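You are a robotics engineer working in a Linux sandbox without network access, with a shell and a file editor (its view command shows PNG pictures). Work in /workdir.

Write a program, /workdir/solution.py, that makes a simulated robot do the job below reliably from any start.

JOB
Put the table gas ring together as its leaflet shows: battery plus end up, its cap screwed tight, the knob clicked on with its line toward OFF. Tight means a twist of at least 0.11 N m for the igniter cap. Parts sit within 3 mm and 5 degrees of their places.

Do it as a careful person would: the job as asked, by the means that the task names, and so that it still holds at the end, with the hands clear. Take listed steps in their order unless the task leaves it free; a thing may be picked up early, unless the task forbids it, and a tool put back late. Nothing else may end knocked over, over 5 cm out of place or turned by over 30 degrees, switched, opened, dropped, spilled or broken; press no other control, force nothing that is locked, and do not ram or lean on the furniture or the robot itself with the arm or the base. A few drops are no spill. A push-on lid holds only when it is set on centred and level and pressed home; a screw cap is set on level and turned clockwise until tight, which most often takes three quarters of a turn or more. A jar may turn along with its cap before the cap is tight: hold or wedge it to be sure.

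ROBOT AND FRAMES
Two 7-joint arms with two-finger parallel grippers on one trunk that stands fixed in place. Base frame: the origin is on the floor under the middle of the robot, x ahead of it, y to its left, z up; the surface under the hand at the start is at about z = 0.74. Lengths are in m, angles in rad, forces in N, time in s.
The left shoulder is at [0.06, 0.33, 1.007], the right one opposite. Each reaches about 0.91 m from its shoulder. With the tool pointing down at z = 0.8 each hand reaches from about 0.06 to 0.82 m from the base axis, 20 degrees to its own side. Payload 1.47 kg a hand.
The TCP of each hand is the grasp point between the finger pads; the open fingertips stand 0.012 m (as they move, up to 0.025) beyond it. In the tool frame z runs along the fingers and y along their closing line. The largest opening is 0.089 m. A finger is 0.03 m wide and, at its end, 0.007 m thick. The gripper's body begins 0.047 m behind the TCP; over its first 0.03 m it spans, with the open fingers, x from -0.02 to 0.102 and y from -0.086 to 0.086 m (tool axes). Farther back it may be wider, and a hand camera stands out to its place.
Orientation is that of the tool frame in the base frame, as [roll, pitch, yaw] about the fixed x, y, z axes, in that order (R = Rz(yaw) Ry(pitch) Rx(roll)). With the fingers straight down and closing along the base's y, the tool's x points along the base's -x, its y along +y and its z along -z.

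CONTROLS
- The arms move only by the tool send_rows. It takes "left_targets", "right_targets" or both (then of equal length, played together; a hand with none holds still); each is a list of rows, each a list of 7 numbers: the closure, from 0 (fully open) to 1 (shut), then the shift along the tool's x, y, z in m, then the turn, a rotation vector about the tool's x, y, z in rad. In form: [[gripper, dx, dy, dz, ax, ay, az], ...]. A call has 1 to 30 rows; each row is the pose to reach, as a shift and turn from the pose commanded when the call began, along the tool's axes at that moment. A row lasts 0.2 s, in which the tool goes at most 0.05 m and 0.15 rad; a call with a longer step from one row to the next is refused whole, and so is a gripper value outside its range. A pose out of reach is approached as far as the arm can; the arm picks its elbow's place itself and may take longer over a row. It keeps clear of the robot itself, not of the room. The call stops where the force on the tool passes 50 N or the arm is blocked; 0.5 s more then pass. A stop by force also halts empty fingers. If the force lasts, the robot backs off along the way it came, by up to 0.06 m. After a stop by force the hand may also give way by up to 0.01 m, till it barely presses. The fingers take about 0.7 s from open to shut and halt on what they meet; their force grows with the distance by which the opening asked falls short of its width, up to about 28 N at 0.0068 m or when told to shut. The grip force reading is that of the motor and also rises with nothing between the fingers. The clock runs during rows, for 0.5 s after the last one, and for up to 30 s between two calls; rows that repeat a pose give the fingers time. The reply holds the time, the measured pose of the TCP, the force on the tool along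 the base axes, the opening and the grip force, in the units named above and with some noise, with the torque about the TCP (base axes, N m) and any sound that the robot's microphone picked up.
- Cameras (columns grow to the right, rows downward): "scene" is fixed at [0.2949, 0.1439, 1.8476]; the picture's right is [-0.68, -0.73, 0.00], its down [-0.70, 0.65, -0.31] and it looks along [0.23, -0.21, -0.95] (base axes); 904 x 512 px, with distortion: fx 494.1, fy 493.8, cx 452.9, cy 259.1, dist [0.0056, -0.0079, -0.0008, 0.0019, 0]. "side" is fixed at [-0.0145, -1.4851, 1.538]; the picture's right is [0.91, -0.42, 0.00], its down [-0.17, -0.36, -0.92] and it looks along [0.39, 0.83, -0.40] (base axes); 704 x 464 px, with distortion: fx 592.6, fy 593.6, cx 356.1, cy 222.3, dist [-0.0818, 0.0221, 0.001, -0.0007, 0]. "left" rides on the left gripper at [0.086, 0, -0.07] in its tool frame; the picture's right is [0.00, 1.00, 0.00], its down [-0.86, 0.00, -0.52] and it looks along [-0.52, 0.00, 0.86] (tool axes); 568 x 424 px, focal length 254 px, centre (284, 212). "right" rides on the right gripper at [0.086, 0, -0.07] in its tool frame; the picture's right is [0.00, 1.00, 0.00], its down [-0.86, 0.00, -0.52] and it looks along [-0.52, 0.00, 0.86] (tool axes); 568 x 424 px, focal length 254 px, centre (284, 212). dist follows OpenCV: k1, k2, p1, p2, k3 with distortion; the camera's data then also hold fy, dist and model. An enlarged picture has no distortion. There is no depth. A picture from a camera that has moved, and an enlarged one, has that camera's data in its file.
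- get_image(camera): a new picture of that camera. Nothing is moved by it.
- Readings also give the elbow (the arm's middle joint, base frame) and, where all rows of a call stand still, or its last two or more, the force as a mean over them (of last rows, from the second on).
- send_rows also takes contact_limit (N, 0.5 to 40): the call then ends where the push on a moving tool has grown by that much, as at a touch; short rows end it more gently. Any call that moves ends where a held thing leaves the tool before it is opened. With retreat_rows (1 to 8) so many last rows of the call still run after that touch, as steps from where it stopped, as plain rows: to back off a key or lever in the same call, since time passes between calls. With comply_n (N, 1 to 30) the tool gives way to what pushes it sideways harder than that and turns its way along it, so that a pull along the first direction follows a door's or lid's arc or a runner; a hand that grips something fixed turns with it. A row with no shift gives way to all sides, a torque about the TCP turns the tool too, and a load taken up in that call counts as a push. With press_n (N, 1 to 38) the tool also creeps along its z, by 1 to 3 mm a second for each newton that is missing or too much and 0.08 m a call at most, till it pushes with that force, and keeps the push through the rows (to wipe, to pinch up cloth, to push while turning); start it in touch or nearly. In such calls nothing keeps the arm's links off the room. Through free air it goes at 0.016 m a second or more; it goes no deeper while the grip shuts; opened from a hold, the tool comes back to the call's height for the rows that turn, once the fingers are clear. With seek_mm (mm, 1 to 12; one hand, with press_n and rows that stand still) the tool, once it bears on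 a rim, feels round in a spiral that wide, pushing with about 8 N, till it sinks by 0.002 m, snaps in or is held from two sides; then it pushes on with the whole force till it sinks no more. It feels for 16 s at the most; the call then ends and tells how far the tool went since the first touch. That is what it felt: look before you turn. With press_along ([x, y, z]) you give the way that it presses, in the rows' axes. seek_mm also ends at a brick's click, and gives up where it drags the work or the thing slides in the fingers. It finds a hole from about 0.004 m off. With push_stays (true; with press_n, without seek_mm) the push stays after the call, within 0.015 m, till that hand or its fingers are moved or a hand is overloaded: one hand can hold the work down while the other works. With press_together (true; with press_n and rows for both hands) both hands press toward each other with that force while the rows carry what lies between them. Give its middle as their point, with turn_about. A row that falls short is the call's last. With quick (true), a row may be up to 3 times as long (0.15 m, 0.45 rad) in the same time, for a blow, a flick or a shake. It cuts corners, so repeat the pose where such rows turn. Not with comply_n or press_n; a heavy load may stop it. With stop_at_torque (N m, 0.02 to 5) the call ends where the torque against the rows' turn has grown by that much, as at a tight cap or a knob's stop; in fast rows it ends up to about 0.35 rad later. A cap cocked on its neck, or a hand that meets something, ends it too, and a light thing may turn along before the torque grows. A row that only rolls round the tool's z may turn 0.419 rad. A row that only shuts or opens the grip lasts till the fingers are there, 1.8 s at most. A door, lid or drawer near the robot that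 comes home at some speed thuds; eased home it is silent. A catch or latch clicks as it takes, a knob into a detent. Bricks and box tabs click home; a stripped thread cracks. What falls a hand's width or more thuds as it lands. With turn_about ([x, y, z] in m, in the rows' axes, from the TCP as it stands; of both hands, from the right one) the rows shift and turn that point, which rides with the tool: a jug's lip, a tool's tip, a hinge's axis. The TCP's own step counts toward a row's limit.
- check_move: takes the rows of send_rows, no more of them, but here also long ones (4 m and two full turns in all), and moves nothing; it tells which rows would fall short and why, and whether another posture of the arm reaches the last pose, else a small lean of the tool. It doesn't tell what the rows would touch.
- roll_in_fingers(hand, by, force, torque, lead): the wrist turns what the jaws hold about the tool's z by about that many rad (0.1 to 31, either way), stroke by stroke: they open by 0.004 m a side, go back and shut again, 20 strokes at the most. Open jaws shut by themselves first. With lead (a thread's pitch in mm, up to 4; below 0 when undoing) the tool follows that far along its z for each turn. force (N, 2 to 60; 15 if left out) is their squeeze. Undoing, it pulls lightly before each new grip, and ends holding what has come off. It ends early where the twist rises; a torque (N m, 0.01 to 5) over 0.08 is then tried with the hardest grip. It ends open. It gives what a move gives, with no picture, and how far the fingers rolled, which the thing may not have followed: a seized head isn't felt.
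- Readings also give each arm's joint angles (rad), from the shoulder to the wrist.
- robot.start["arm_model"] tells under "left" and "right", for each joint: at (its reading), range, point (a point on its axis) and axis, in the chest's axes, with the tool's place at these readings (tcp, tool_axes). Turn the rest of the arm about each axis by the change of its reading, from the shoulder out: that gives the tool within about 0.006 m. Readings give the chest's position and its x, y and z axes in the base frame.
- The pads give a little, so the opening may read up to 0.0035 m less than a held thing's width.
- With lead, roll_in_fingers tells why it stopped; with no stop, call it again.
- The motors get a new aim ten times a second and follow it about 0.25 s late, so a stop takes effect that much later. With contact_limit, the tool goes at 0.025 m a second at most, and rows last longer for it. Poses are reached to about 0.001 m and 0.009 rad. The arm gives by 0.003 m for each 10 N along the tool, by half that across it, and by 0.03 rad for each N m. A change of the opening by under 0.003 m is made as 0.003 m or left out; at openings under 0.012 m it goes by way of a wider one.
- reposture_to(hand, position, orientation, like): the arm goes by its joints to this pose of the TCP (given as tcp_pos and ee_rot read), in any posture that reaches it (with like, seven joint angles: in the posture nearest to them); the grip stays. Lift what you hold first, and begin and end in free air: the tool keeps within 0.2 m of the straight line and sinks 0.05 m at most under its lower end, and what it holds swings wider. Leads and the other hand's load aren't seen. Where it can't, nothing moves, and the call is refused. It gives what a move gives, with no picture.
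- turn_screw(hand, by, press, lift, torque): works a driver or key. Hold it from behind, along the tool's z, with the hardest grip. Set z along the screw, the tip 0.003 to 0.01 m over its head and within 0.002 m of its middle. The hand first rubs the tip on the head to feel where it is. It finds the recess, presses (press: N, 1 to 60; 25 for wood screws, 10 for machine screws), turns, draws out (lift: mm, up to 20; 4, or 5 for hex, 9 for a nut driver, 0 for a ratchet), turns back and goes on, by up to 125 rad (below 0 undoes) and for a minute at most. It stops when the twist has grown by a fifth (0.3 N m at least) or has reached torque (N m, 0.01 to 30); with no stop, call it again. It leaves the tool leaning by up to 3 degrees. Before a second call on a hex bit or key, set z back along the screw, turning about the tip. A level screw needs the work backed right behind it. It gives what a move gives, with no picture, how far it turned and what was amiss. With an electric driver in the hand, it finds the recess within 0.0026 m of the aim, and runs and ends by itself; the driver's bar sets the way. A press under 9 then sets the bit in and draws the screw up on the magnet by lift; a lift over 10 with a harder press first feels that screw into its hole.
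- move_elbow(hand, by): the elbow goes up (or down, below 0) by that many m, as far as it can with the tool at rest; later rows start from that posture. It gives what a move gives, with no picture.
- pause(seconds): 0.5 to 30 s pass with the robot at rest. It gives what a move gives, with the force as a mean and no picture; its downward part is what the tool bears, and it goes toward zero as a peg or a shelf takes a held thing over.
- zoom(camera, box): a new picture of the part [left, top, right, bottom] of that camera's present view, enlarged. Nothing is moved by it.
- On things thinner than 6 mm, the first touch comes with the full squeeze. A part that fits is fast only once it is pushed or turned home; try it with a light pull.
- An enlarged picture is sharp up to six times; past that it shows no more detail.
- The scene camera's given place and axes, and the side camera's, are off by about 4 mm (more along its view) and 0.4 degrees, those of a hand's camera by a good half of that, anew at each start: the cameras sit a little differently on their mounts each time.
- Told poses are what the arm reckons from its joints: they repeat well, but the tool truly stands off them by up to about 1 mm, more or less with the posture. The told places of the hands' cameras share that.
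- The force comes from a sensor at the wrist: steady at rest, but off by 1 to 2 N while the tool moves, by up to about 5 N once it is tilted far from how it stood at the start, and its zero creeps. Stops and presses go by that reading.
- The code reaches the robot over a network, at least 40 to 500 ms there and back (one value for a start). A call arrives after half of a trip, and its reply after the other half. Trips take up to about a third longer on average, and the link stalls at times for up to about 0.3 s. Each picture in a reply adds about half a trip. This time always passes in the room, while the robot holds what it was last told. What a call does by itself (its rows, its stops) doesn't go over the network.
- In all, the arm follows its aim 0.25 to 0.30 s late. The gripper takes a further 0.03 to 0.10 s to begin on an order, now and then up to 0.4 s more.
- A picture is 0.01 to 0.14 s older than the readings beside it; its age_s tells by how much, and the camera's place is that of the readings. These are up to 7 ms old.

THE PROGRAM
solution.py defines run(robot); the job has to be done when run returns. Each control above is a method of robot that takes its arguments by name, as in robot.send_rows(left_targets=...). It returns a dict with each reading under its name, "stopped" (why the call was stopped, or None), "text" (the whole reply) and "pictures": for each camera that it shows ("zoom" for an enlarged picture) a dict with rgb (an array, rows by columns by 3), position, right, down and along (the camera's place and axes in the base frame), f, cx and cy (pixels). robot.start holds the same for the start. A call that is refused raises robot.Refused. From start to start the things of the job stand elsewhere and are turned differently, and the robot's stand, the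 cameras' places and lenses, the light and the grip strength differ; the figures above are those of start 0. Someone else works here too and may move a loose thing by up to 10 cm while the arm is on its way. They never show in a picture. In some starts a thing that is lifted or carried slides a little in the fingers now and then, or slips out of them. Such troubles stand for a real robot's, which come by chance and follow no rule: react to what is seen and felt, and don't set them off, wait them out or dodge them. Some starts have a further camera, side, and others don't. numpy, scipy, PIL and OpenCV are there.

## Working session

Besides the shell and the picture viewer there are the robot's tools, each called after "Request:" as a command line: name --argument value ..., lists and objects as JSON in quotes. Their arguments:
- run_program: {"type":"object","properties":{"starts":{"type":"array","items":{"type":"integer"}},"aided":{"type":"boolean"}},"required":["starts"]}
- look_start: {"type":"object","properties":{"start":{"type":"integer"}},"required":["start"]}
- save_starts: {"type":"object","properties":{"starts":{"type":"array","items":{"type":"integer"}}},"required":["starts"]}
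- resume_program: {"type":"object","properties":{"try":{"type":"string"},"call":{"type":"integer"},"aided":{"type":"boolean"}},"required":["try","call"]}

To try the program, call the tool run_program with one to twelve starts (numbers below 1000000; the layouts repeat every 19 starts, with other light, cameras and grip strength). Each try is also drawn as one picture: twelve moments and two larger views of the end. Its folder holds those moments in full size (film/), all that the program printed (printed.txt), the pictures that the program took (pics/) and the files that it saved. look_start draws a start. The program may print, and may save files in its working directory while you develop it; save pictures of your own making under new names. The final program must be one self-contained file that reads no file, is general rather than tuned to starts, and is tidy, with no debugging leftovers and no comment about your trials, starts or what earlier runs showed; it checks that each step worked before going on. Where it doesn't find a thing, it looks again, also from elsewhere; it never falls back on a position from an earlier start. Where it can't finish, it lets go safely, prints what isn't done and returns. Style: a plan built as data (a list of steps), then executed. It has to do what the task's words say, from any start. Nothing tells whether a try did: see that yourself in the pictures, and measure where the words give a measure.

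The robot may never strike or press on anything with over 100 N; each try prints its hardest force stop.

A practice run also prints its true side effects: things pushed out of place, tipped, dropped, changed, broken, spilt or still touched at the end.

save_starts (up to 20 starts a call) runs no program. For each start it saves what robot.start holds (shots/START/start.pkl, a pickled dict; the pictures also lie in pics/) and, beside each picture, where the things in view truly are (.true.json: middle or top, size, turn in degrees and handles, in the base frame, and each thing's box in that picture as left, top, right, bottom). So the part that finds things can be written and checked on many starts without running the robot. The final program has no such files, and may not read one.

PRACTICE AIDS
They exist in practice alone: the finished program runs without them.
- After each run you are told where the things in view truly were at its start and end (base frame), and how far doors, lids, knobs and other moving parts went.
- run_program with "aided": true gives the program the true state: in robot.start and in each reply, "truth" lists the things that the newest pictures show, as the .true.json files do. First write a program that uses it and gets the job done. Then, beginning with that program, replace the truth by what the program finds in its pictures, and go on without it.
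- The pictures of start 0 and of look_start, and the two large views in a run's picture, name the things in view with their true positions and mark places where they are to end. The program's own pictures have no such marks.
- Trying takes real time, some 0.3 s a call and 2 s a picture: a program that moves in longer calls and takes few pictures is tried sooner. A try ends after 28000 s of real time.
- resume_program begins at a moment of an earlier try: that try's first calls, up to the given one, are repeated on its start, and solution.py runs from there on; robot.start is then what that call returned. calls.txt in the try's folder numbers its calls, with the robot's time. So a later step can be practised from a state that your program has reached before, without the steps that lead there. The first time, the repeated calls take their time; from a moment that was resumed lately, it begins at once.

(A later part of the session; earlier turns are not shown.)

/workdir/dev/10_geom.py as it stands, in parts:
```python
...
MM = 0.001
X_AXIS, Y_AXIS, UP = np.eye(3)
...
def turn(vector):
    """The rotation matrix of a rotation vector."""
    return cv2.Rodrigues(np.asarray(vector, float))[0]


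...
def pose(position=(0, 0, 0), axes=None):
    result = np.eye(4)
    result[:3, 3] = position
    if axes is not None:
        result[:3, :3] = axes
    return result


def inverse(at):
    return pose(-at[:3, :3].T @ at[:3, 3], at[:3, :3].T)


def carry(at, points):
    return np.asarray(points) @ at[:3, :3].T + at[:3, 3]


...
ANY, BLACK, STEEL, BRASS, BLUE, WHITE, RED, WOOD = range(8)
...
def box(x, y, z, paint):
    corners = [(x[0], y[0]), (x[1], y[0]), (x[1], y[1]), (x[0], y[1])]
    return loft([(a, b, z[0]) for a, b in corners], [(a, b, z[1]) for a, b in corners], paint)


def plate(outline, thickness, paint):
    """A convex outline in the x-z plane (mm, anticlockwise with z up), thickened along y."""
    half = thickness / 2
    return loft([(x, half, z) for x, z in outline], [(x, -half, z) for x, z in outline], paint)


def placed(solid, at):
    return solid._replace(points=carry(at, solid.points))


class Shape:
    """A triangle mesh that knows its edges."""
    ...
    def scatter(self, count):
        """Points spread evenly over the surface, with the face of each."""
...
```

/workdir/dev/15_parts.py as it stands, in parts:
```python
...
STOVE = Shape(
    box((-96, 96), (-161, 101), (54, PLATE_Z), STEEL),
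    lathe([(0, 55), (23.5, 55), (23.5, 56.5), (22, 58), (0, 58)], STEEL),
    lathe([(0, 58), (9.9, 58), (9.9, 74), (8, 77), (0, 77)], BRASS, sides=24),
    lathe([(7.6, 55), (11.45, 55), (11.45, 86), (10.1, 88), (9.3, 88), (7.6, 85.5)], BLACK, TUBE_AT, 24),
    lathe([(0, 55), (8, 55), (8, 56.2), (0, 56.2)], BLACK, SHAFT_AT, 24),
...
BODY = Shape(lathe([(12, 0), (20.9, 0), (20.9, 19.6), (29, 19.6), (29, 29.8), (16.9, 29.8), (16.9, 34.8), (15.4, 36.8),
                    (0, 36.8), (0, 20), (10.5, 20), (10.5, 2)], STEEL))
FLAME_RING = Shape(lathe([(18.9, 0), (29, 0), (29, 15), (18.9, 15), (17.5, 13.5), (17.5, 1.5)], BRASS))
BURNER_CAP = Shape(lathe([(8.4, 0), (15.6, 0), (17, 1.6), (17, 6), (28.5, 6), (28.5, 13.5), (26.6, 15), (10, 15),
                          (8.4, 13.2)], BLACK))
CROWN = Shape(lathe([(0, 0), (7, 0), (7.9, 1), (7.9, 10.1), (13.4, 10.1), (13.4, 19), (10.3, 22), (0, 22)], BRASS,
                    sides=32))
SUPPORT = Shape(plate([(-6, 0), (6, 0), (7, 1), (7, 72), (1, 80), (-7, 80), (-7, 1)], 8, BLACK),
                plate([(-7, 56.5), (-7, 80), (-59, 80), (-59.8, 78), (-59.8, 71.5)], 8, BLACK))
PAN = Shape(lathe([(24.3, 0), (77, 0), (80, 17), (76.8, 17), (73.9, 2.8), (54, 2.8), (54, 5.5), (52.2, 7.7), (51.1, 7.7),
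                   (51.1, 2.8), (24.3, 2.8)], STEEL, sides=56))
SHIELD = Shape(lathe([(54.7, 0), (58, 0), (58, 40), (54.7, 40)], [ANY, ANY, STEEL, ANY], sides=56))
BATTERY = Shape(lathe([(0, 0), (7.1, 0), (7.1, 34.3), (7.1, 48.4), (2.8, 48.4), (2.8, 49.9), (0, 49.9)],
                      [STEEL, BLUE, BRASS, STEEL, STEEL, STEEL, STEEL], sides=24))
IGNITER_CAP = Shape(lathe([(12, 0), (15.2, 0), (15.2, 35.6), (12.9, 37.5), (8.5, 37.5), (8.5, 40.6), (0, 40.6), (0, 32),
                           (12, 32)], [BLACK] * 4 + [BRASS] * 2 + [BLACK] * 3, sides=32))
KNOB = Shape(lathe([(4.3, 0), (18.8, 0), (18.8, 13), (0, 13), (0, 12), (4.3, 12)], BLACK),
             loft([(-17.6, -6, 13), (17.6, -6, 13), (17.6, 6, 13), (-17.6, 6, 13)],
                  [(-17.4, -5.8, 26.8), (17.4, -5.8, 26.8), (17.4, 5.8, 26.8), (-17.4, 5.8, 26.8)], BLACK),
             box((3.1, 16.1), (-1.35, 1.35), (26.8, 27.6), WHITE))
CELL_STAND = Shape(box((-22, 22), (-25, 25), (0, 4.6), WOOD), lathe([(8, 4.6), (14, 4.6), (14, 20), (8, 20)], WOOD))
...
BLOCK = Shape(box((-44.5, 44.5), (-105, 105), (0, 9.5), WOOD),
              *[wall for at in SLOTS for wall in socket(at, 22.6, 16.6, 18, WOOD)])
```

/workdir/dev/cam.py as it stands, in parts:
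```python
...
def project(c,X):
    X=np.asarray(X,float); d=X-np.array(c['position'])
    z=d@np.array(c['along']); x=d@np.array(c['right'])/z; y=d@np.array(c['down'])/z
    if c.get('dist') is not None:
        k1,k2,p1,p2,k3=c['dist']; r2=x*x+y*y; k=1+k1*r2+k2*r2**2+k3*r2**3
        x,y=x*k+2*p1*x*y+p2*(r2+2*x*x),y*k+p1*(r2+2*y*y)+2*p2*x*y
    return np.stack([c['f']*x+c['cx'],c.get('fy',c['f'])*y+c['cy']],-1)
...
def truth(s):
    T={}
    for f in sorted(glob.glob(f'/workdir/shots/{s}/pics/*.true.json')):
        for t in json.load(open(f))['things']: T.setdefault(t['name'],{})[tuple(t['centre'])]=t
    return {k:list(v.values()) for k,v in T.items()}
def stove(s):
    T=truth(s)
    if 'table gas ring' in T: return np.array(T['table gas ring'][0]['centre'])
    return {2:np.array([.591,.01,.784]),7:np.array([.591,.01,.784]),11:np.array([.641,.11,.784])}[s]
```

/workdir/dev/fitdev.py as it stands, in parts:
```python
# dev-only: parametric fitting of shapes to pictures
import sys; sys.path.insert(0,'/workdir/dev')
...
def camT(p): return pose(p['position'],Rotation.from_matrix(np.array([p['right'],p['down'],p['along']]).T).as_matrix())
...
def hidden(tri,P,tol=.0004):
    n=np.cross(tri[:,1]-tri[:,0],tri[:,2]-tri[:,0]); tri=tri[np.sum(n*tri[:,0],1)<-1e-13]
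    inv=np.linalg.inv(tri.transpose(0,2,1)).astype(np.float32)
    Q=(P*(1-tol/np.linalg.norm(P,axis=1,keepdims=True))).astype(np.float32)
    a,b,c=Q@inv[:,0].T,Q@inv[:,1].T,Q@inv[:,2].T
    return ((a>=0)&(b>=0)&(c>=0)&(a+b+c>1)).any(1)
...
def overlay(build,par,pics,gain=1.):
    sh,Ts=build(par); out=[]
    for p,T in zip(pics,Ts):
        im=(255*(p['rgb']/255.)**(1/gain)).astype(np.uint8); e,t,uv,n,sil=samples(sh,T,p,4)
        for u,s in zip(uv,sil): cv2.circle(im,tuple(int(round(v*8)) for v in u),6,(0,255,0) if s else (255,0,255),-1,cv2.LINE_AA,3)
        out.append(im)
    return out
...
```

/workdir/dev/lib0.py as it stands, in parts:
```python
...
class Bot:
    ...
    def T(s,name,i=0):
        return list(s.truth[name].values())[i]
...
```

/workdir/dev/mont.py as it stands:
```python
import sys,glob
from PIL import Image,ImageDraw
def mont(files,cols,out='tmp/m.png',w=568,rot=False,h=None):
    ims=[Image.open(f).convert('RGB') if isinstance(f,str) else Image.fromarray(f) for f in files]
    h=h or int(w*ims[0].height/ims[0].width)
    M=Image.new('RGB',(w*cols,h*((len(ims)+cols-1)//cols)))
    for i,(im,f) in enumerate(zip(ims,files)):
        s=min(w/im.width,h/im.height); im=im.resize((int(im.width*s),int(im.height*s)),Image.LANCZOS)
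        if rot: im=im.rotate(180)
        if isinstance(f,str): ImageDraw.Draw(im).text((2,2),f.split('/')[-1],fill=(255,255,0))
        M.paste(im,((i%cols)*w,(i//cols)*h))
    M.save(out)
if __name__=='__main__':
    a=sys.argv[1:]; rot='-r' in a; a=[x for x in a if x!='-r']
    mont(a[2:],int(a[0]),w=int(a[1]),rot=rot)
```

View /workdir/tmp/m.png

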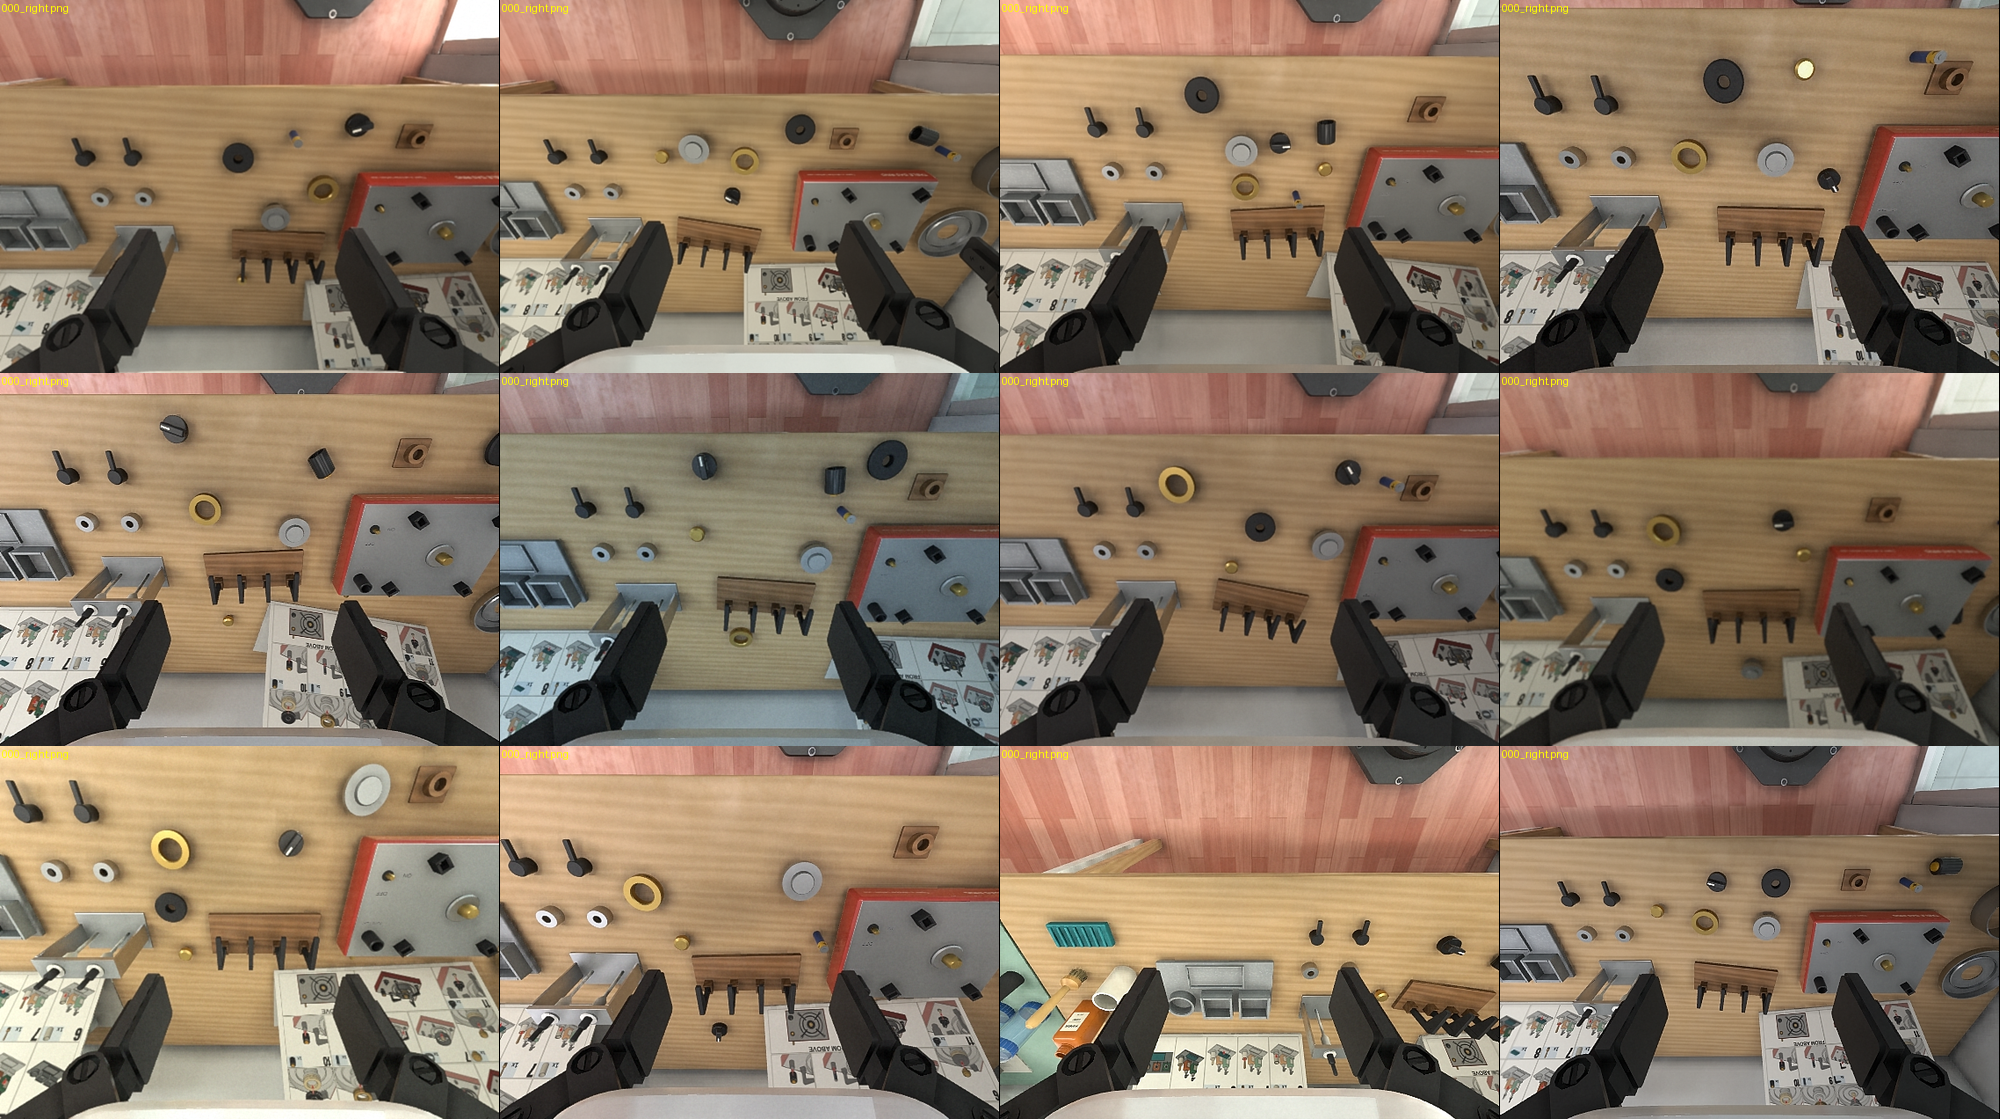

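```bash
cd /workdir; cat > dev/tr.py <<'E'
# dev-only: truth entries -> poses of my shapes
def truth_pose(t):
    n=t['name']; c=np.array(t['centre']); yaw=np.radians(t.get('yaw',0)); Rz=lambda a:turn(UP*a)
    up={'drip pan':PAN,'burner body':BODY,'brass flame ring':FLAME_RING,'black burner cap':BURNER_CAP,'small brass crown':CROWN,'wind shield ring':SHIELD,'battery':BATTERY}
    z=t['foot_top_z'][0] if 'foot_top_z' in t else .74
    if n in up: return up[n],pose([c[0],c[1],z])
    if n=='gas knob': return KNOB,pose([c[0],c[1],z],Rz(yaw+np.pi/2))
    if n=='table gas ring': return STOVE,pose([c[0]-.011,c[1]+.03,.74])
    if n=='wooden cell stand': return CELL_STAND,pose([c[0],c[1],.74],Rz(yaw+np.pi/2))
    if n=='wooden drying block': return BLOCK,pose([c[0],c[1],.74],Rz(yaw+np.pi/2))
    if n=='igniter cap':
        R=Rz(yaw-np.pi/2)@turn(Y_AXIS*np.pi/2); return IGNITER_CAP,pose(c-R@[0,0,.0203],R)
    if n=='pot support':
        R=Rz(yaw)@turn(-Y_AXIS*np.radians(t['tilt'])); return SUPPORT,pose(c-R@SUPPORT.middle,R)
    return None,None
E
cat > tmp/col.py <<'E'
exec(open('dev/fitdev.py').read()); exec(open('dev/15_parts.py').read()); exec(open('dev/tr.py').read())
from cam import truth,stove,project
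import collections
im=np.full((900,1500,3),255,np.uint8); im2=np.full((500,1500,3),255,np.uint8)
col={BLACK:(0,0,0),STEEL:(150,150,150),BRASS:(0,200,255),BLUE:(255,0,0),WHITE:(255,0,255),WOOD:(30,80,140),ANY:(0,200,0),RED:(0,0,255),9:(200,220,100)}
pts=[]
for s in range(19):
    st=pickle.load(open(f'shots/{s}/start.pkl','rb')); T=truth(s); S=stove(s)
    for cn in('right',):
        p=st['pictures'][cn]; L=np.log(cv2.GaussianBlur(p['rgb'].astype(np.float32),(0,0),.7)+10)
        def samp(X):
            uv=np.round(project(p,X)-.5).astype(int); ok=(uv>=0).all(1)&(uv<[568,245]).all(1); return L[uv[ok,1],uv[ok,0]],ok
        g=np.random.rand(3000,3)*[.4,.9,0]+[S[0]-.25,S[1]-.8,.74]; W,_=samp(g); 
        if len(W)<50: continue
        w=np.median(W,0); 
        if s<6:print(s,np.exp(w)-10,w[0]-w[2],w[1]-(w[0]+w[2])/2)
        pts+=[(9,x-w) for x in W[:300]]
        X=np.random.rand(100,3)*[0,.25,.03]+[S[0]-.111,S[1]-.125,.755]
        pts+=[(RED,x-w) for x in samp(X)[0]]
        for n,Ls in T.items():
            for t in Ls:
                sh,at=truth_pose(t)
                if sh is None: continue
                P,f=sh.scatter(200); Tc=inverse(camT(p))@at; Pc=carry(Tc,P); ok=~hidden(carry(Tc,sh.points)[sh.faces],Pc)
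                V,o=samp(carry(at,P[ok])); pts+=[(k,x-w) for k,x in zip(sh.paint[f[ok]][o],V)]
np.random.shuffle(pts)
for k,d in pts:
    a=d[0]-d[2]; b=d[1]-(d[0]+d[2])/2
    cv2.circle(im,(int(900+a*500),int(300-b*900)),1,col[k],-1); cv2.circle(im2,(int(900+a*500),int(120-d[1]*160)),1,col[k],-1)
for a in np.arange(-1.5,1.3,.5):
    for i in(im,im2): cv2.line(i,(int(900+a*500),0),(int(900+a*500),900),(200,200,200)); cv2.putText(i,str(a),(int(900+a*500),12),0,.4,0)
for b in np.arange(-.6,.4,.1): cv2.line(im,(0,int(300-b*900)),(1500,int(300-b*900)),(220,220,220)); cv2.putText(im,f'{b:.1f}',(0,int(300-b*900)),0,.4,0)
for b in np.arange(-2,1,.5): cv2.line(im2,(0,int(120-b*160)),(1500,int(120-b*160)),(220,220,220)); cv2.putText(im2,f'{b:.1f}',(0,int(120-b*160)),0,.4,0)
cv2.imwrite('tmp/m.png',np.vstack([im,im2]))
E
PYTHONPATH=dev python3 tmp/col.py
```

```text
Traceback (most recent call last):
  File "/workdir/tmp/col.py", line 1, in <module>
    exec(open('dev/fitdev.py').read()); exec(open('dev/15_parts.py').read()); exec(open('dev/tr.py').read())
    ~~~~^^^^^^^^^^^^^^^^^^^^^^^^^^^^^^
  File "<string>", line 3, in <module>
  File "<string>", line 4, in <module>
ModuleNotFoundError: No module named 'cv2'
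```

View /workdir/tmp/m.png

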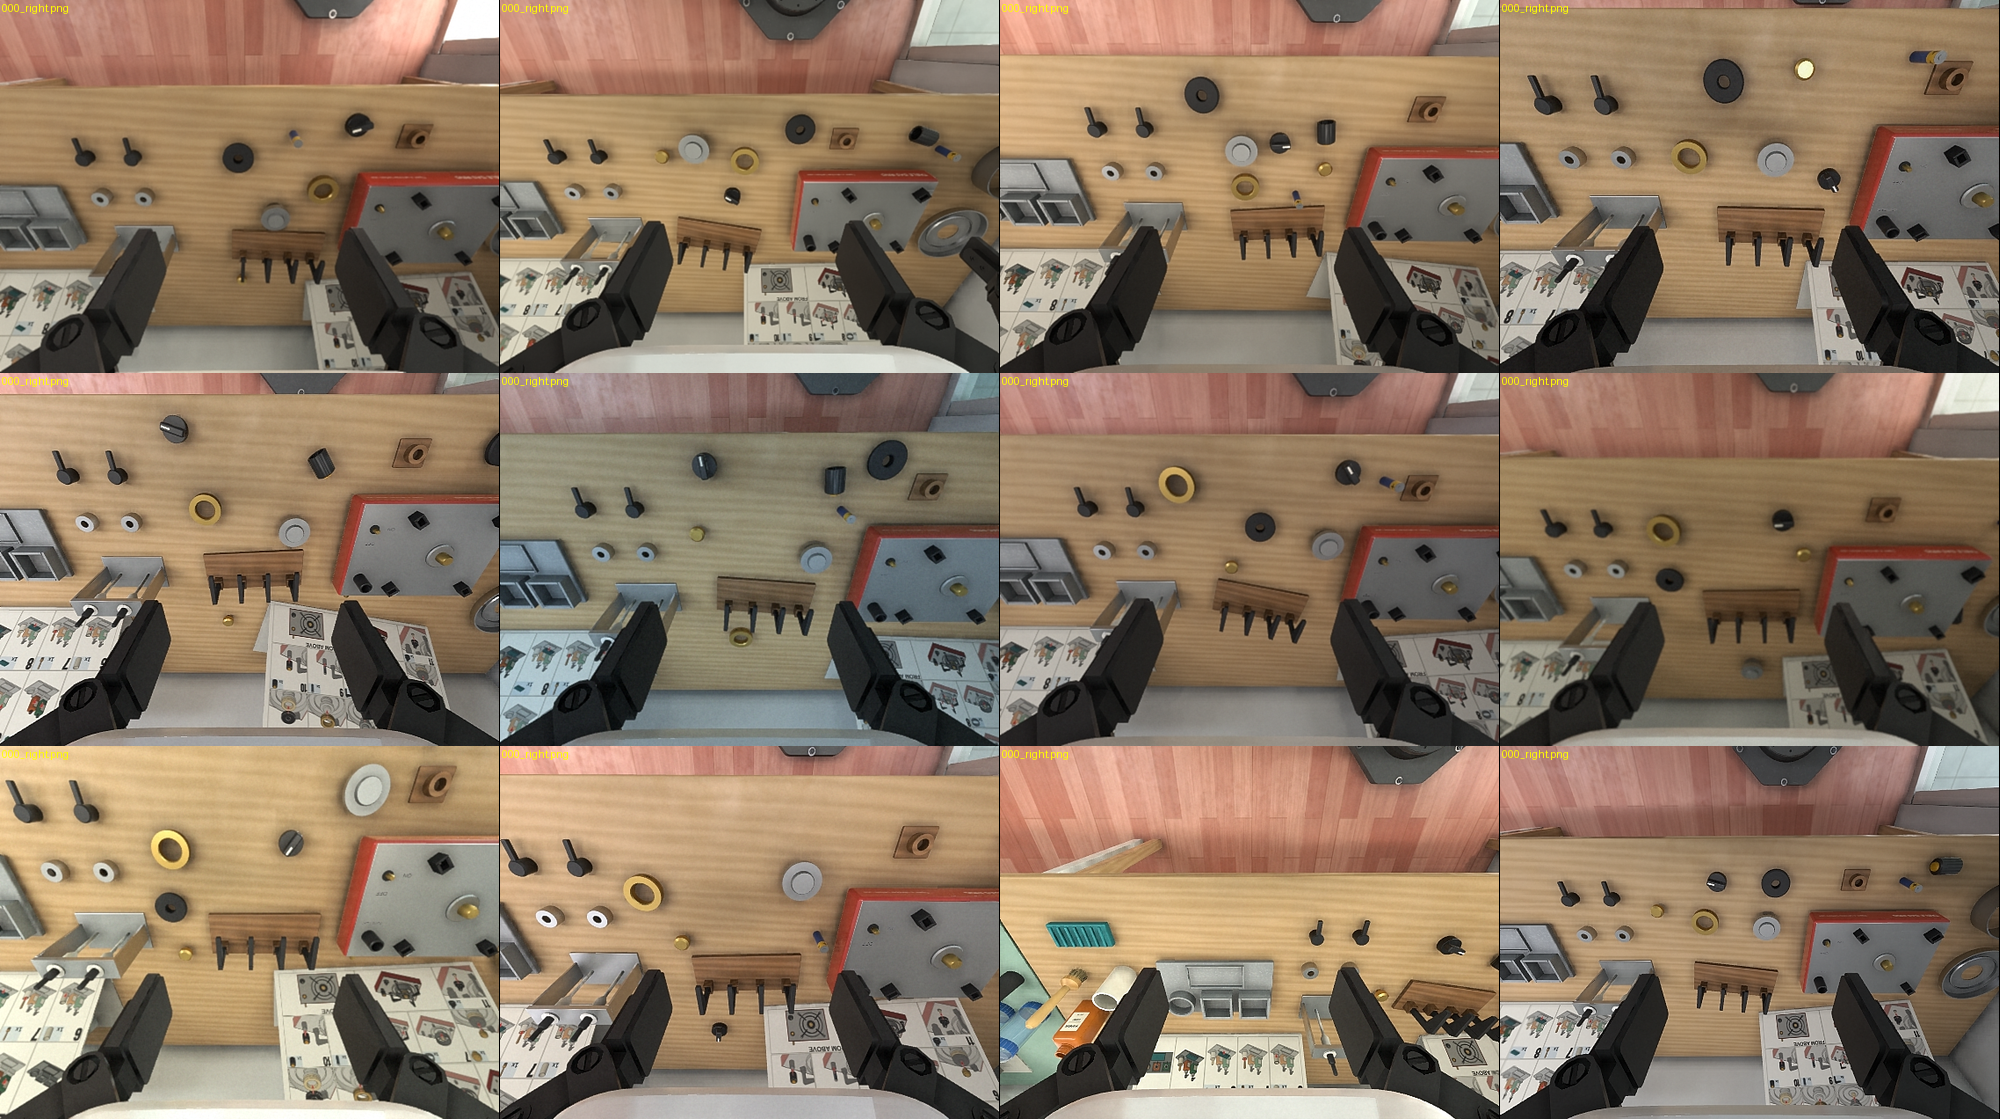

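```bash
cd /workdir; python3 tmp/col.py
```

```text
0 [155.214 124.695  88.196] 0.52027464 0.055906296
1 [165.128 138.475 100.327] 0.46206617 0.06593084
2 [171.764 142.51  104.753] 0.45993185 0.05448723
3 [154.034 129.539 101.054] 0.3900571 0.033298492
4 [156.609 129.423 100.297] 0.41247177 0.028097153
5 [144.572 128.053  99.112] 0.34828663 0.061117172
```

View /workdir/tmp/m.png

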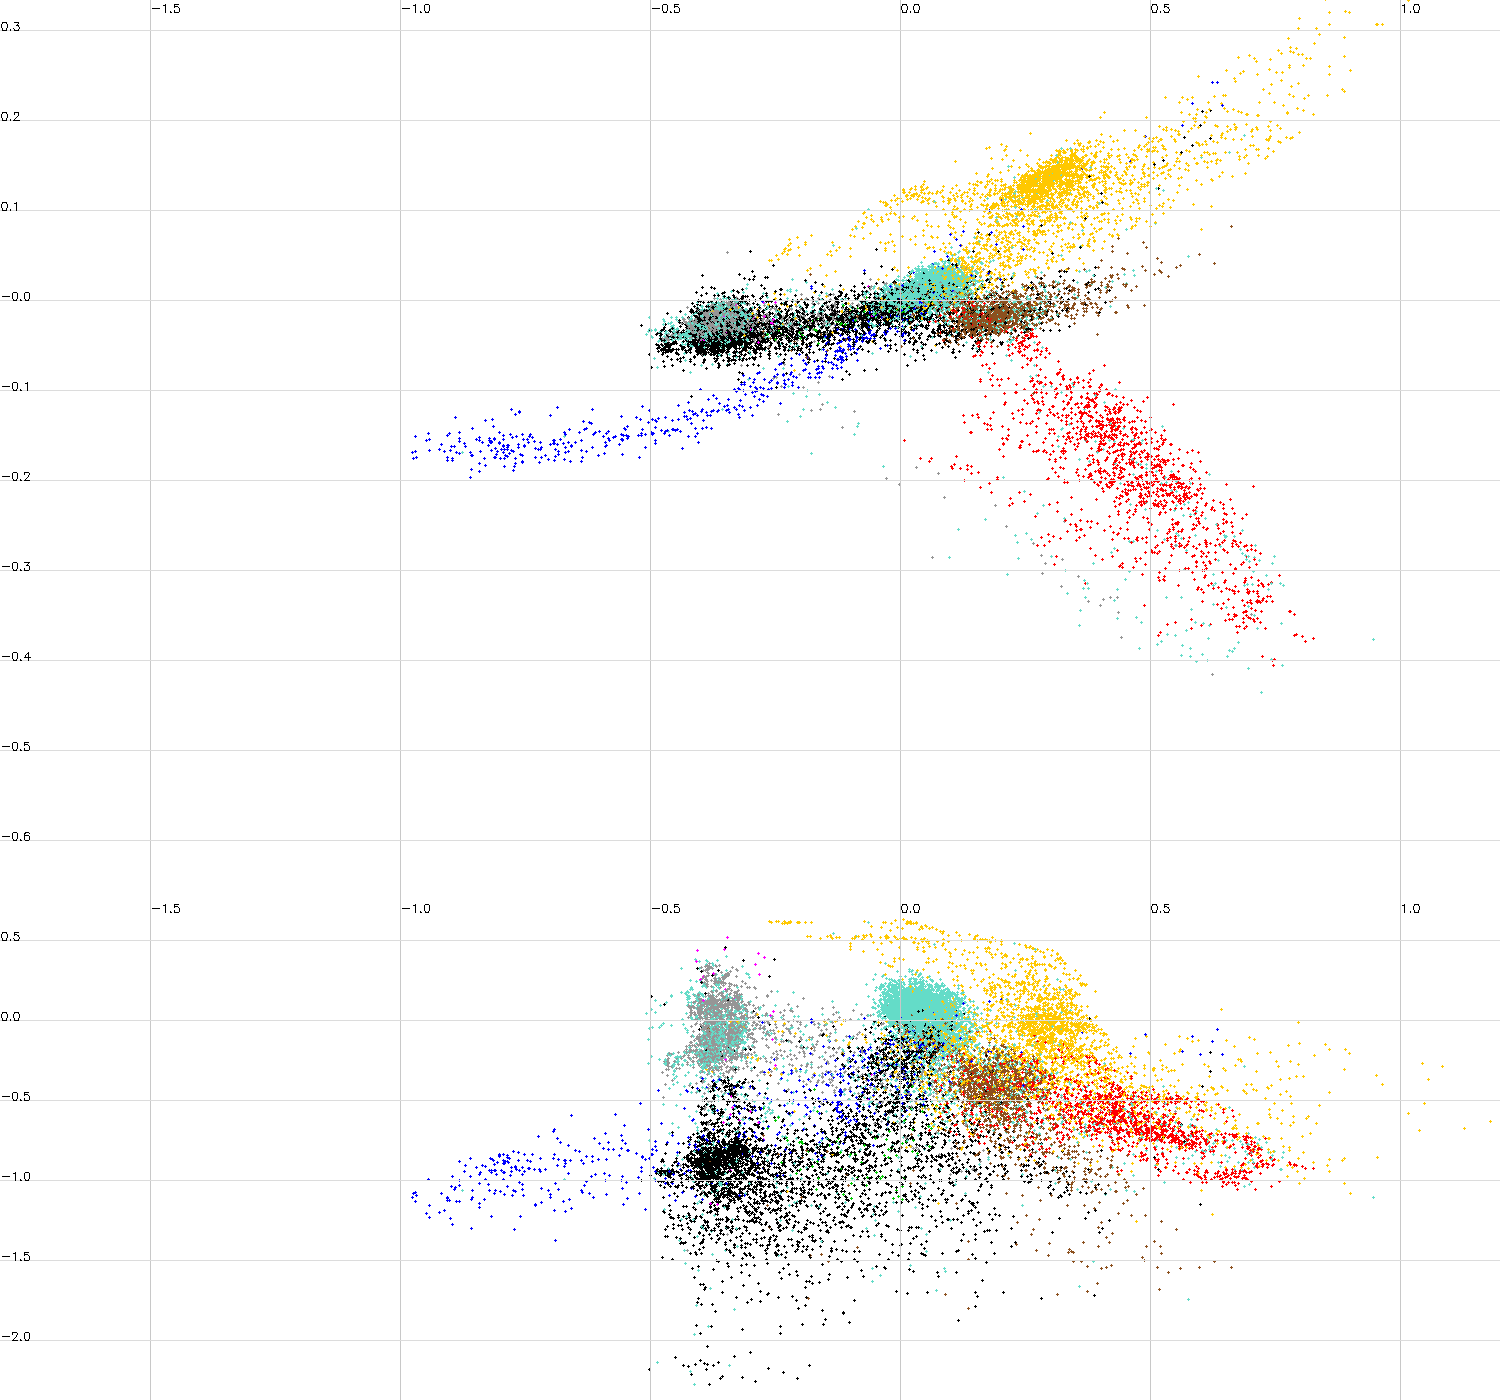

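```bash
cd /workdir; cat > tmp/a.py <<'E'
exec(open('dev/fitdev.py').read())
for r in('004_start0','005_start5','006_start5'):
    L=pickle.load(open(f'runs/{r}/log.pkl','rb')); print(r,type(L),len(L)); 
    e=L[0] if isinstance(L,list) else L; print(type(e), [type(x) for x in e] if isinstance(e,(tuple,list)) else e.keys())
E
python3 tmp/a.py; cat dev/e3.py | head -30; ls runs/004_start0/pics | wc -l; cat runs/004_start0/pics/$(ls runs/004_start0/pics | grep json | sed -n 12p)
```

```text
004_start0 <class 'list'> 53
<class 'dict'> dict_keys(['tag', 'hand', 'pic', 'pose', 'q', 'gap'])
005_start5 <class 'list'> 72
<class 'dict'> dict_keys(['tag', 'hand', 'pic', 'pose', 'poses', 'q', 'gap', 'keys'])
006_start5 <class 'list'> 25
<class 'dict'> dict_keys(['tag', 'hand', 'pic', 'pose', 'poses', 'q', 'gap', 'keys'])

import pickle,time
LOG=[]
def mk(b):
    st=b.r.start; b.C={h:Chain(st['arm_model'][h],pose(st['chest position'])) for h in('left','right')}
def rep(b,h,p,R,elbow=0.):
    q,ok=b.C[h].postures(pose(p,R)[None],elbow); t=b.last['time']
    if not ok[0]: print('no ik',p,q); return
    try: r=b.upd(b.r.reposture_to(hand=h,position=[float(v) for v in p],orientation=Rot.from_matrix(R).as_euler('xyz').tolist(),like=q[0].tolist()))
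    except b.r.Refused as e: print('REFUSED',e); return
    P,RR=b.pose(h)
    print(h,'dt',round(r['time']-t,1),'dq',np.round(r[h+'_joint angles']-q[0],2),'e',np.round((P-p)*1000,1),np.round(turn_vector(RR@R.T)*1000),r['stopped'])
    return r
def shot(b,h,tag,X=None,size=None):
    r=b.zoom(h,X,size) if X is not None else b.upd(b.r.get_image(camera=h))
    pic=list(r['pictures'].values())[0]
    LOG.append(dict(tag=tag,hand=h,pic=pic,pose=b.pose(h),poses={k:b.pose(k) for k in('left','right')},q=b.last[h+'_joint angles'],gap={k:b.last[k+'_finger_gap'] for k in('left','right')},keys=list(r)))
def run(robot):
    b=Bot(robot); mk(b)
    S=np.array(b.T('table gas ring')['centre'])
    c=np.array([S[0]-.01,S[1]+.028,.79])
    for p,yaw,pitch in [(c+[0,0,.12],.5,0),(c+[0,0,.12],2,0),(c+[0,0,.12],3.5,0),(c+[0,-.1,.2],3.1,0),(c+[-.1,-.08,.25],.2,0),(c+[-.14,-.1,.09],.2,.45),(c+[0,-.13,.1],1.57,.0)]:
        r=rep(b,'left',p,down(yaw,pitch)); b.grip('left',0,1)
        shot(b,'left','stove')
        for X in [c,c+[.072,.072,.01],c+[.072,-.072,.01],c+[-.072,.072,.01],c+[-.072,-.072,.01],c+[.055,-.138,.02],c+[-.055,-.138,.01]]:
            uv,z=b.proj('left',X)
            if 20<uv[0]<548 and 20<uv[1]<(380 if abs(uv[0]-284)<70 else 235): shot(b,'left','stove',X,.075)
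    print(r['text'][:100],r['text'][-300:])
    p=np.array([.45,.1,.95]); R=down(.4); rep(b,'left',p,R)
    for i in range(3):
114
{"position": [0.5447, 0.017, 0.99], "right": [-0.0011, 1.0, -0.0004], "down": [0.8561, 0.0011, 0.5169], "along": [0.5169, 0.0002, -0.8561], "f": 1357.2, "cx": 1152.1, "cy": 751.1, "age_s": 0.031}
```

```bash
cd /workdir; python3 dev/mont.py 7 280 $(ls runs/006_start5/pics/*.png | head -42)
```

```text
(no output)
```

View /workdir/tmp/m.png

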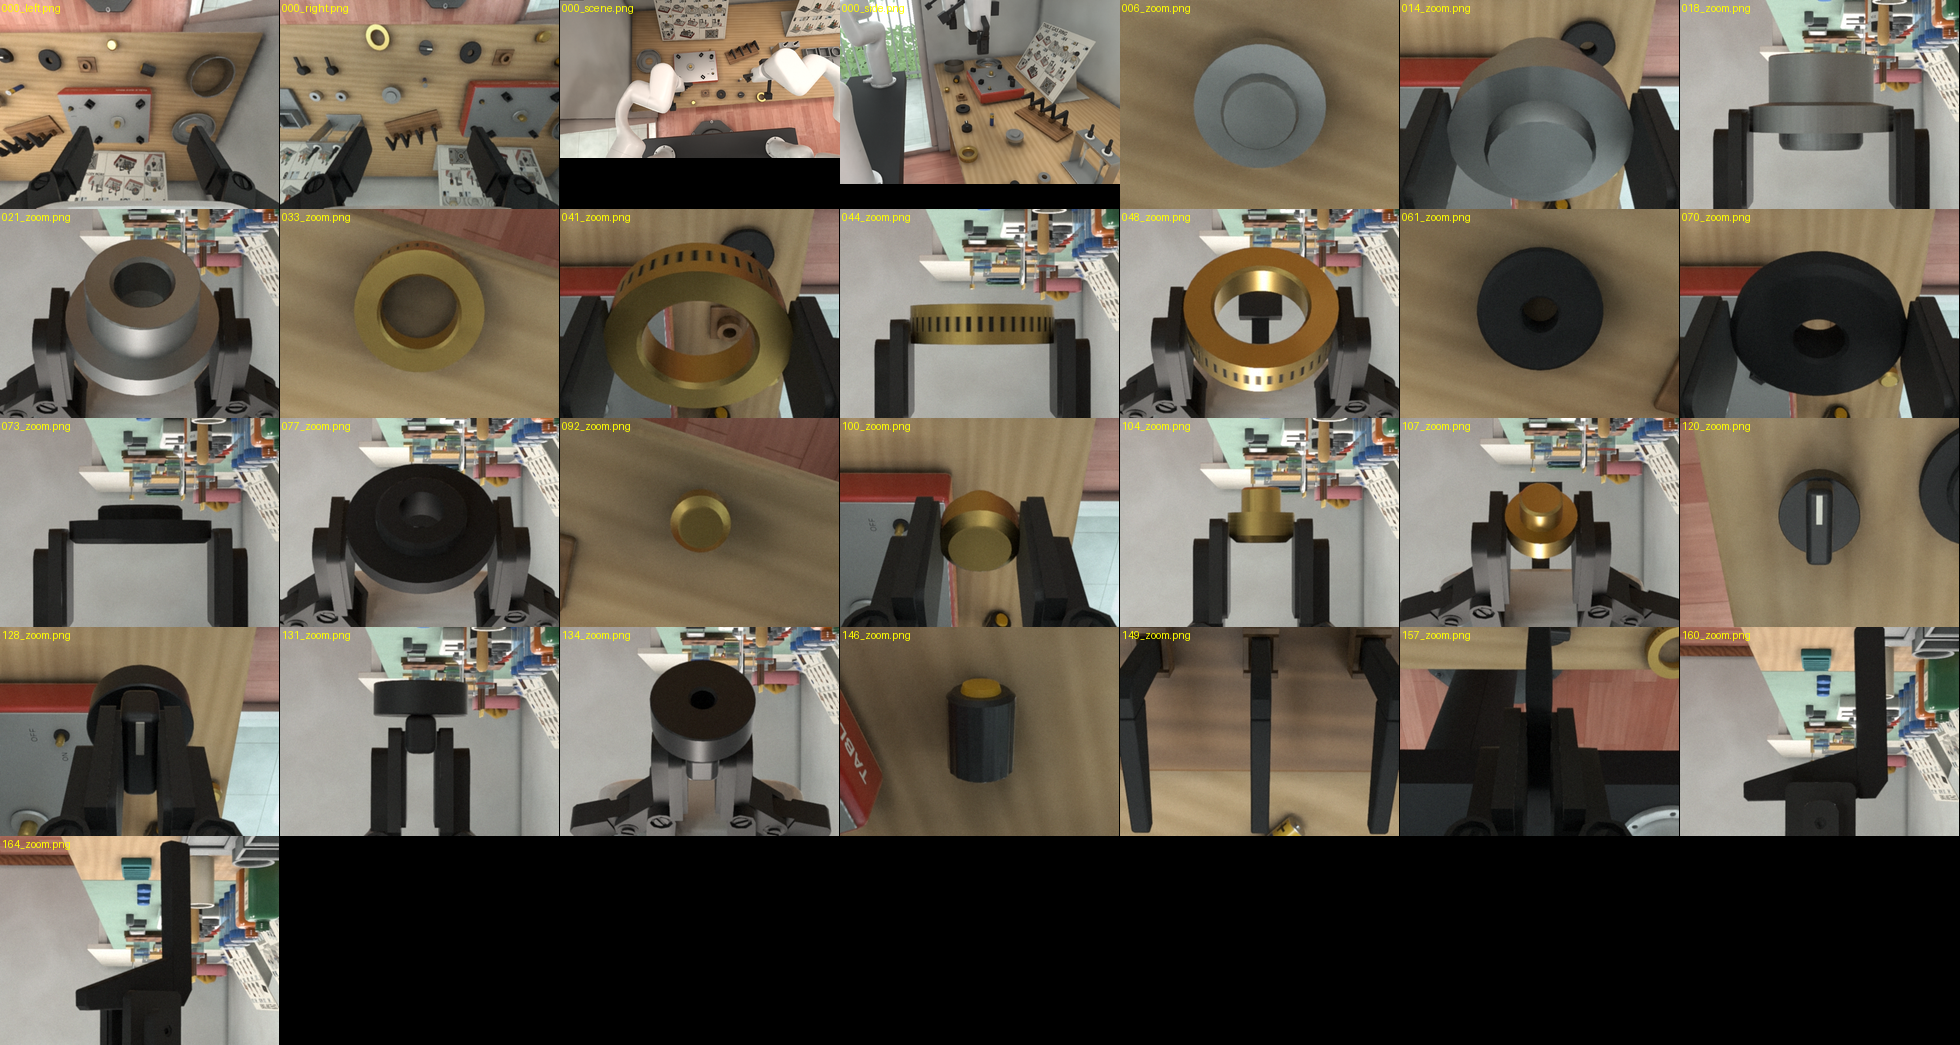

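```bash
cd /workdir
cat > tmp/a.py <<'E'
exec(open('dev/fitdev.py').read())
L=pickle.load(open('runs/005_start5/log.pkl','rb'))
import itertools
for k,g in itertools.groupby(enumerate(L),key=lambda e:(e[1]['tag'],e[1]['hand'],tuple(np.round(e[1]['pose'][0],2)),tuple(np.round(list(e[1]['gap'].values()),3)))):
    g=list(g); print(g[0][0],len(g),k[0],k[1],np.array(k[2]),np.array(k[3]),[int(e['pic']['f']) for i,e in g])
for r in('004_start0','006_start5'):
    L=pickle.load(open(f'runs/{r}/log.pkl','rb')); print(' '.join(f"{i}:{e['tag'][:12]}/{e['hand'][0]}{int(e['pic']['f'])}" for i,e in enumerate(L)))
E
python3 tmp/a.py; cat dev/mont.py
```

```text
0 21 stove left [0.58 0.14 0.91] [0.089 0.089] [253, 1520, 1520, 1520, 1390, 1123, 1372, 253, 1520, 1520, 1126, 1520, 1362, 1099, 253, 1520, 1141, 1339, 1520, 1520, 1427]
21 8 stove left [0.58 0.04 0.99] [0.089 0.089] [253, 1520, 1520, 1520, 1520, 1522, 1520, 1520]
29 7 stove left [0.48 0.06 1.04] [0.089 0.089] [253, 1520, 1520, 1520, 1520, 1520, 1520]
36 6 stove left [0.44 0.04 0.88] [0.089 0.089] [253, 1520, 1522, 1520, 1520, 1520]
42 6 stove left [0.58 0.01 0.89] [0.089 0.089] [253, 1520, 1520, 1522, 1281, 1347]
48 2 gripper left [ 0.45 -0.01  1.08] [0.089 0.089] [567, 1139]
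50 1 own right [ 0.45 -0.2   1.  ] [0.089 0.089] [253]
51 2 gripper left [ 0.45 -0.01  1.08] [0.089 0.058] [567, 1139]
53 1 own right [ 0.45 -0.2   1.  ] [0.089 0.058] [253]
54 2 gripper left [ 0.45 -0.01  1.08] [0.089 0.031] [567, 1139]
56 1 own right [ 0.45 -0.2   1.  ] [0.089 0.031] [253]
57 2 gripper left [ 0.45 -0.01  1.08] [0.089 0.   ] [567, 1139]
59 1 own right [ 0.45 -0.2   1.  ] [0.089 0.   ] [253]
60 2 gripper left [ 0.45 -0.01  1.08] [0.089 0.089] [567, 1139]
62 1 own right [ 0.45 -0.2   1.  ] [0.089 0.089] [253]
63 2 gripper left [ 0.45 -0.01  1.08] [0.089 0.058] [567, 1139]
65 1 own right [ 0.45 -0.2   1.  ] [0.089 0.058] [253]
66 2 gripper left [ 0.45 -0.01  1.08] [0.089 0.031] [567, 1139]
68 1 own right [ 0.45 -0.2   1.  ] [0.089 0.031] [253]
69 2 gripper left [ 0.45 -0.01  1.08] [0.089 0.   ] [567, 1139]
71 1 own right [ 0.45 -0.2   1.  ] [0.089 0.   ] [253]
0:stove/l253 1:stove/l1520 2:stove/l1520 3:stove/l1520 4:stove/l1290 5:stove/l1290 6:stove/l1520 7:stove/l1357 8:stove/l253 9:stove/l1520 10:stove/l1520 11:stove/l1388 12:stove/l1520 13:stove/l1348 14:stove/l253 15:stove/l1520 16:stove/l1348 17:stove/l1265 18:stove/l1520 19:stove/l1520 20:stove/l1178 21:stove/l1520 22:stove/l253 23:stove/l1520 24:stove/l1520 25:stove/l1269 26:stove/l1520 27:stove/l1522 28:stove/l1520 29:drip pan/l785 30:drip pan/l766 31:wind shield /l961 32:wind shield /l975 33:igniter cap/l1520 34:igniter cap/l1520 35:igniter cap/l1520 36:battery/r1520 37:battery/r1520 38:gas knob/r1520 39:gas knob/r1520 40:black burner/r1520 41:black burner/r1522 42:brass flame /r1520 43:brass flame /r1520 44:burner body/r1520 45:burner body/r1520 46:wooden cell /r1520 47:wooden cell /r1520 48:support/r1023 49:support/r1020 50:support/r999 51:support/r999 52:crown/r1520
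0:burner body /r999 1:burner body /r736 2:burner body/l1520 3:burner body/l1520 4:brass flame /r979 5:brass flame /r738 6:brass flame /l1520 7:brass flame /l1520 8:black burner/r983 9:black burner/r741 10:black burner/l1520 11:black burner/l1520 12:small brass /r1000 13:small brass /r738 14:small brass /l1520 15:small brass /l1520 16:gas knob tab/r1013 17:gas knob own/r736 18:gas knob/l1520 19:gas knob/l1520 20:igniter cap /r967 21:pot support /r1106 22:pot support /r735 23:pot support/l1310 24:pot support/l1310
import sys,glob
from PIL import Image,ImageDraw
def mont(files,cols,out='tmp/m.png',w=568,rot=False,h=None):
    ims=[Image.open(f).convert('RGB') if isinstance(f,str) else Image.fromarray(f) for f in files]
    h=h or int(w*ims[0].height/ims[0].width)
    M=Image.new('RGB',(w*cols,h*((len(ims)+cols-1)//cols)))
    for i,(im,f) in enumerate(zip(ims,files)):
        s=min(w/im.width,h/im.height); im=im.resize((int(im.width*s),int(im.height*s)),Image.LANCZOS)
        if rot: im=im.rotate(180)
        if isinstance(f,str): ImageDraw.Draw(im).text((2,2),f.split('/')[-1],fill=(255,255,0))
        M.paste(im,((i%cols)*w,(i//cols)*h))
    M.save(out)
if __name__=='__main__':
    a=sys.argv[1:]; rot='-r' in a; a=[x for x in a if x!='-r']
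    mont(a[2:],int(a[0]),w=int(a[1]),rot=rot)
```

```bash
cd /workdir; cat > dev/17_gripper.py <<'E'


# ---------------------------------------------------------------- the gripper (tool frame, mm)

WIDEST, PAD_HALF = 0.089, 0.015
CAMERA = pose((0.086, 0, -0.07), np.transpose([(0, 1, 0), (-0.856, 0, -0.5171), (-0.5171, 0, 0.856)]))


def fingertip(gap):
    """How far the fingertips stand beyond the TCP; they swing on 55 mm links."""
    return np.sqrt(0.055 ** 2 - (gap / 2 - 0.00894) ** 2) - 0.03004


def finger_pair(outline, width, paint):
    """Two mirrored plates with this outline in the y-z plane."""
    return [placed(plate(outline, width, paint), pose(axes=turn(UP * side * np.pi / 2))) for side in (1, -1)]


def pads(gap):
    y, z = gap / 2 / MM, fingertip(gap) / MM
    return finger_pair([(y, z - 40), (y + 7, z - 40), (y + 7, z), (y, z)], 30, BLACK)


def linkage(gap):
    y, z = gap / 2 / MM, fingertip(gap) / MM
    wing = 54 + 0.74 * y
    return (finger_pair([(y + 6, z - 42), (y + 14.5, z - 42), (y + 14.5, z - 10), (y + 6, z - 10)], 16, BLACK)
            + finger_pair([(y + 1, z - 58), (y + 20, z - 58), (y + 20, z - 40), (y + 1, z - 40)], 24, BLACK)
            + finger_pair([(10, -85), (wing - 10, -90), (wing, -80), (wing, z - 62), (y + 20, z - 48), (y + 1, z - 48)], 24,
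                          BLACK))


HOUSING = [box((-27, 27), (-52, 52), (-90, -47), ANY), box((-37, 37), (-52, 52), (-150, -90), ANY),
           box((-56, -30), (-18, 18), (-112, -72), ANY), box((73, 110), (-15, 15), (-103, -62), ANY),
           box((30, 85), (-10, 10), (-125, -80), ANY)]
E
cat > tmp/a.py <<'E'
exec(open('dev/fitdev.py').read()); exec(open('dev/17_gripper.py').read())
L=pickle.load(open('runs/005_start5/log.pkl','rb')); out=[]
for i in(48,54,57,60,66,69,50,56,59):
    e=L[i]; p=e['pic']; g=e['gap']['right']; at=pose(*e['poses']['right'])
    sh=Shape(*pads(g),*linkage(g),*(HOUSING if e['hand']=='left' else HOUSING[:1]))
    im=overlay(lambda par:(sh,[inverse(camT(p))@at]),{},[p],1.6)[0]; out.append(im)
mont(out,3,w=660)
E
python3 tmp/a.py
```

```text
(no output)
```

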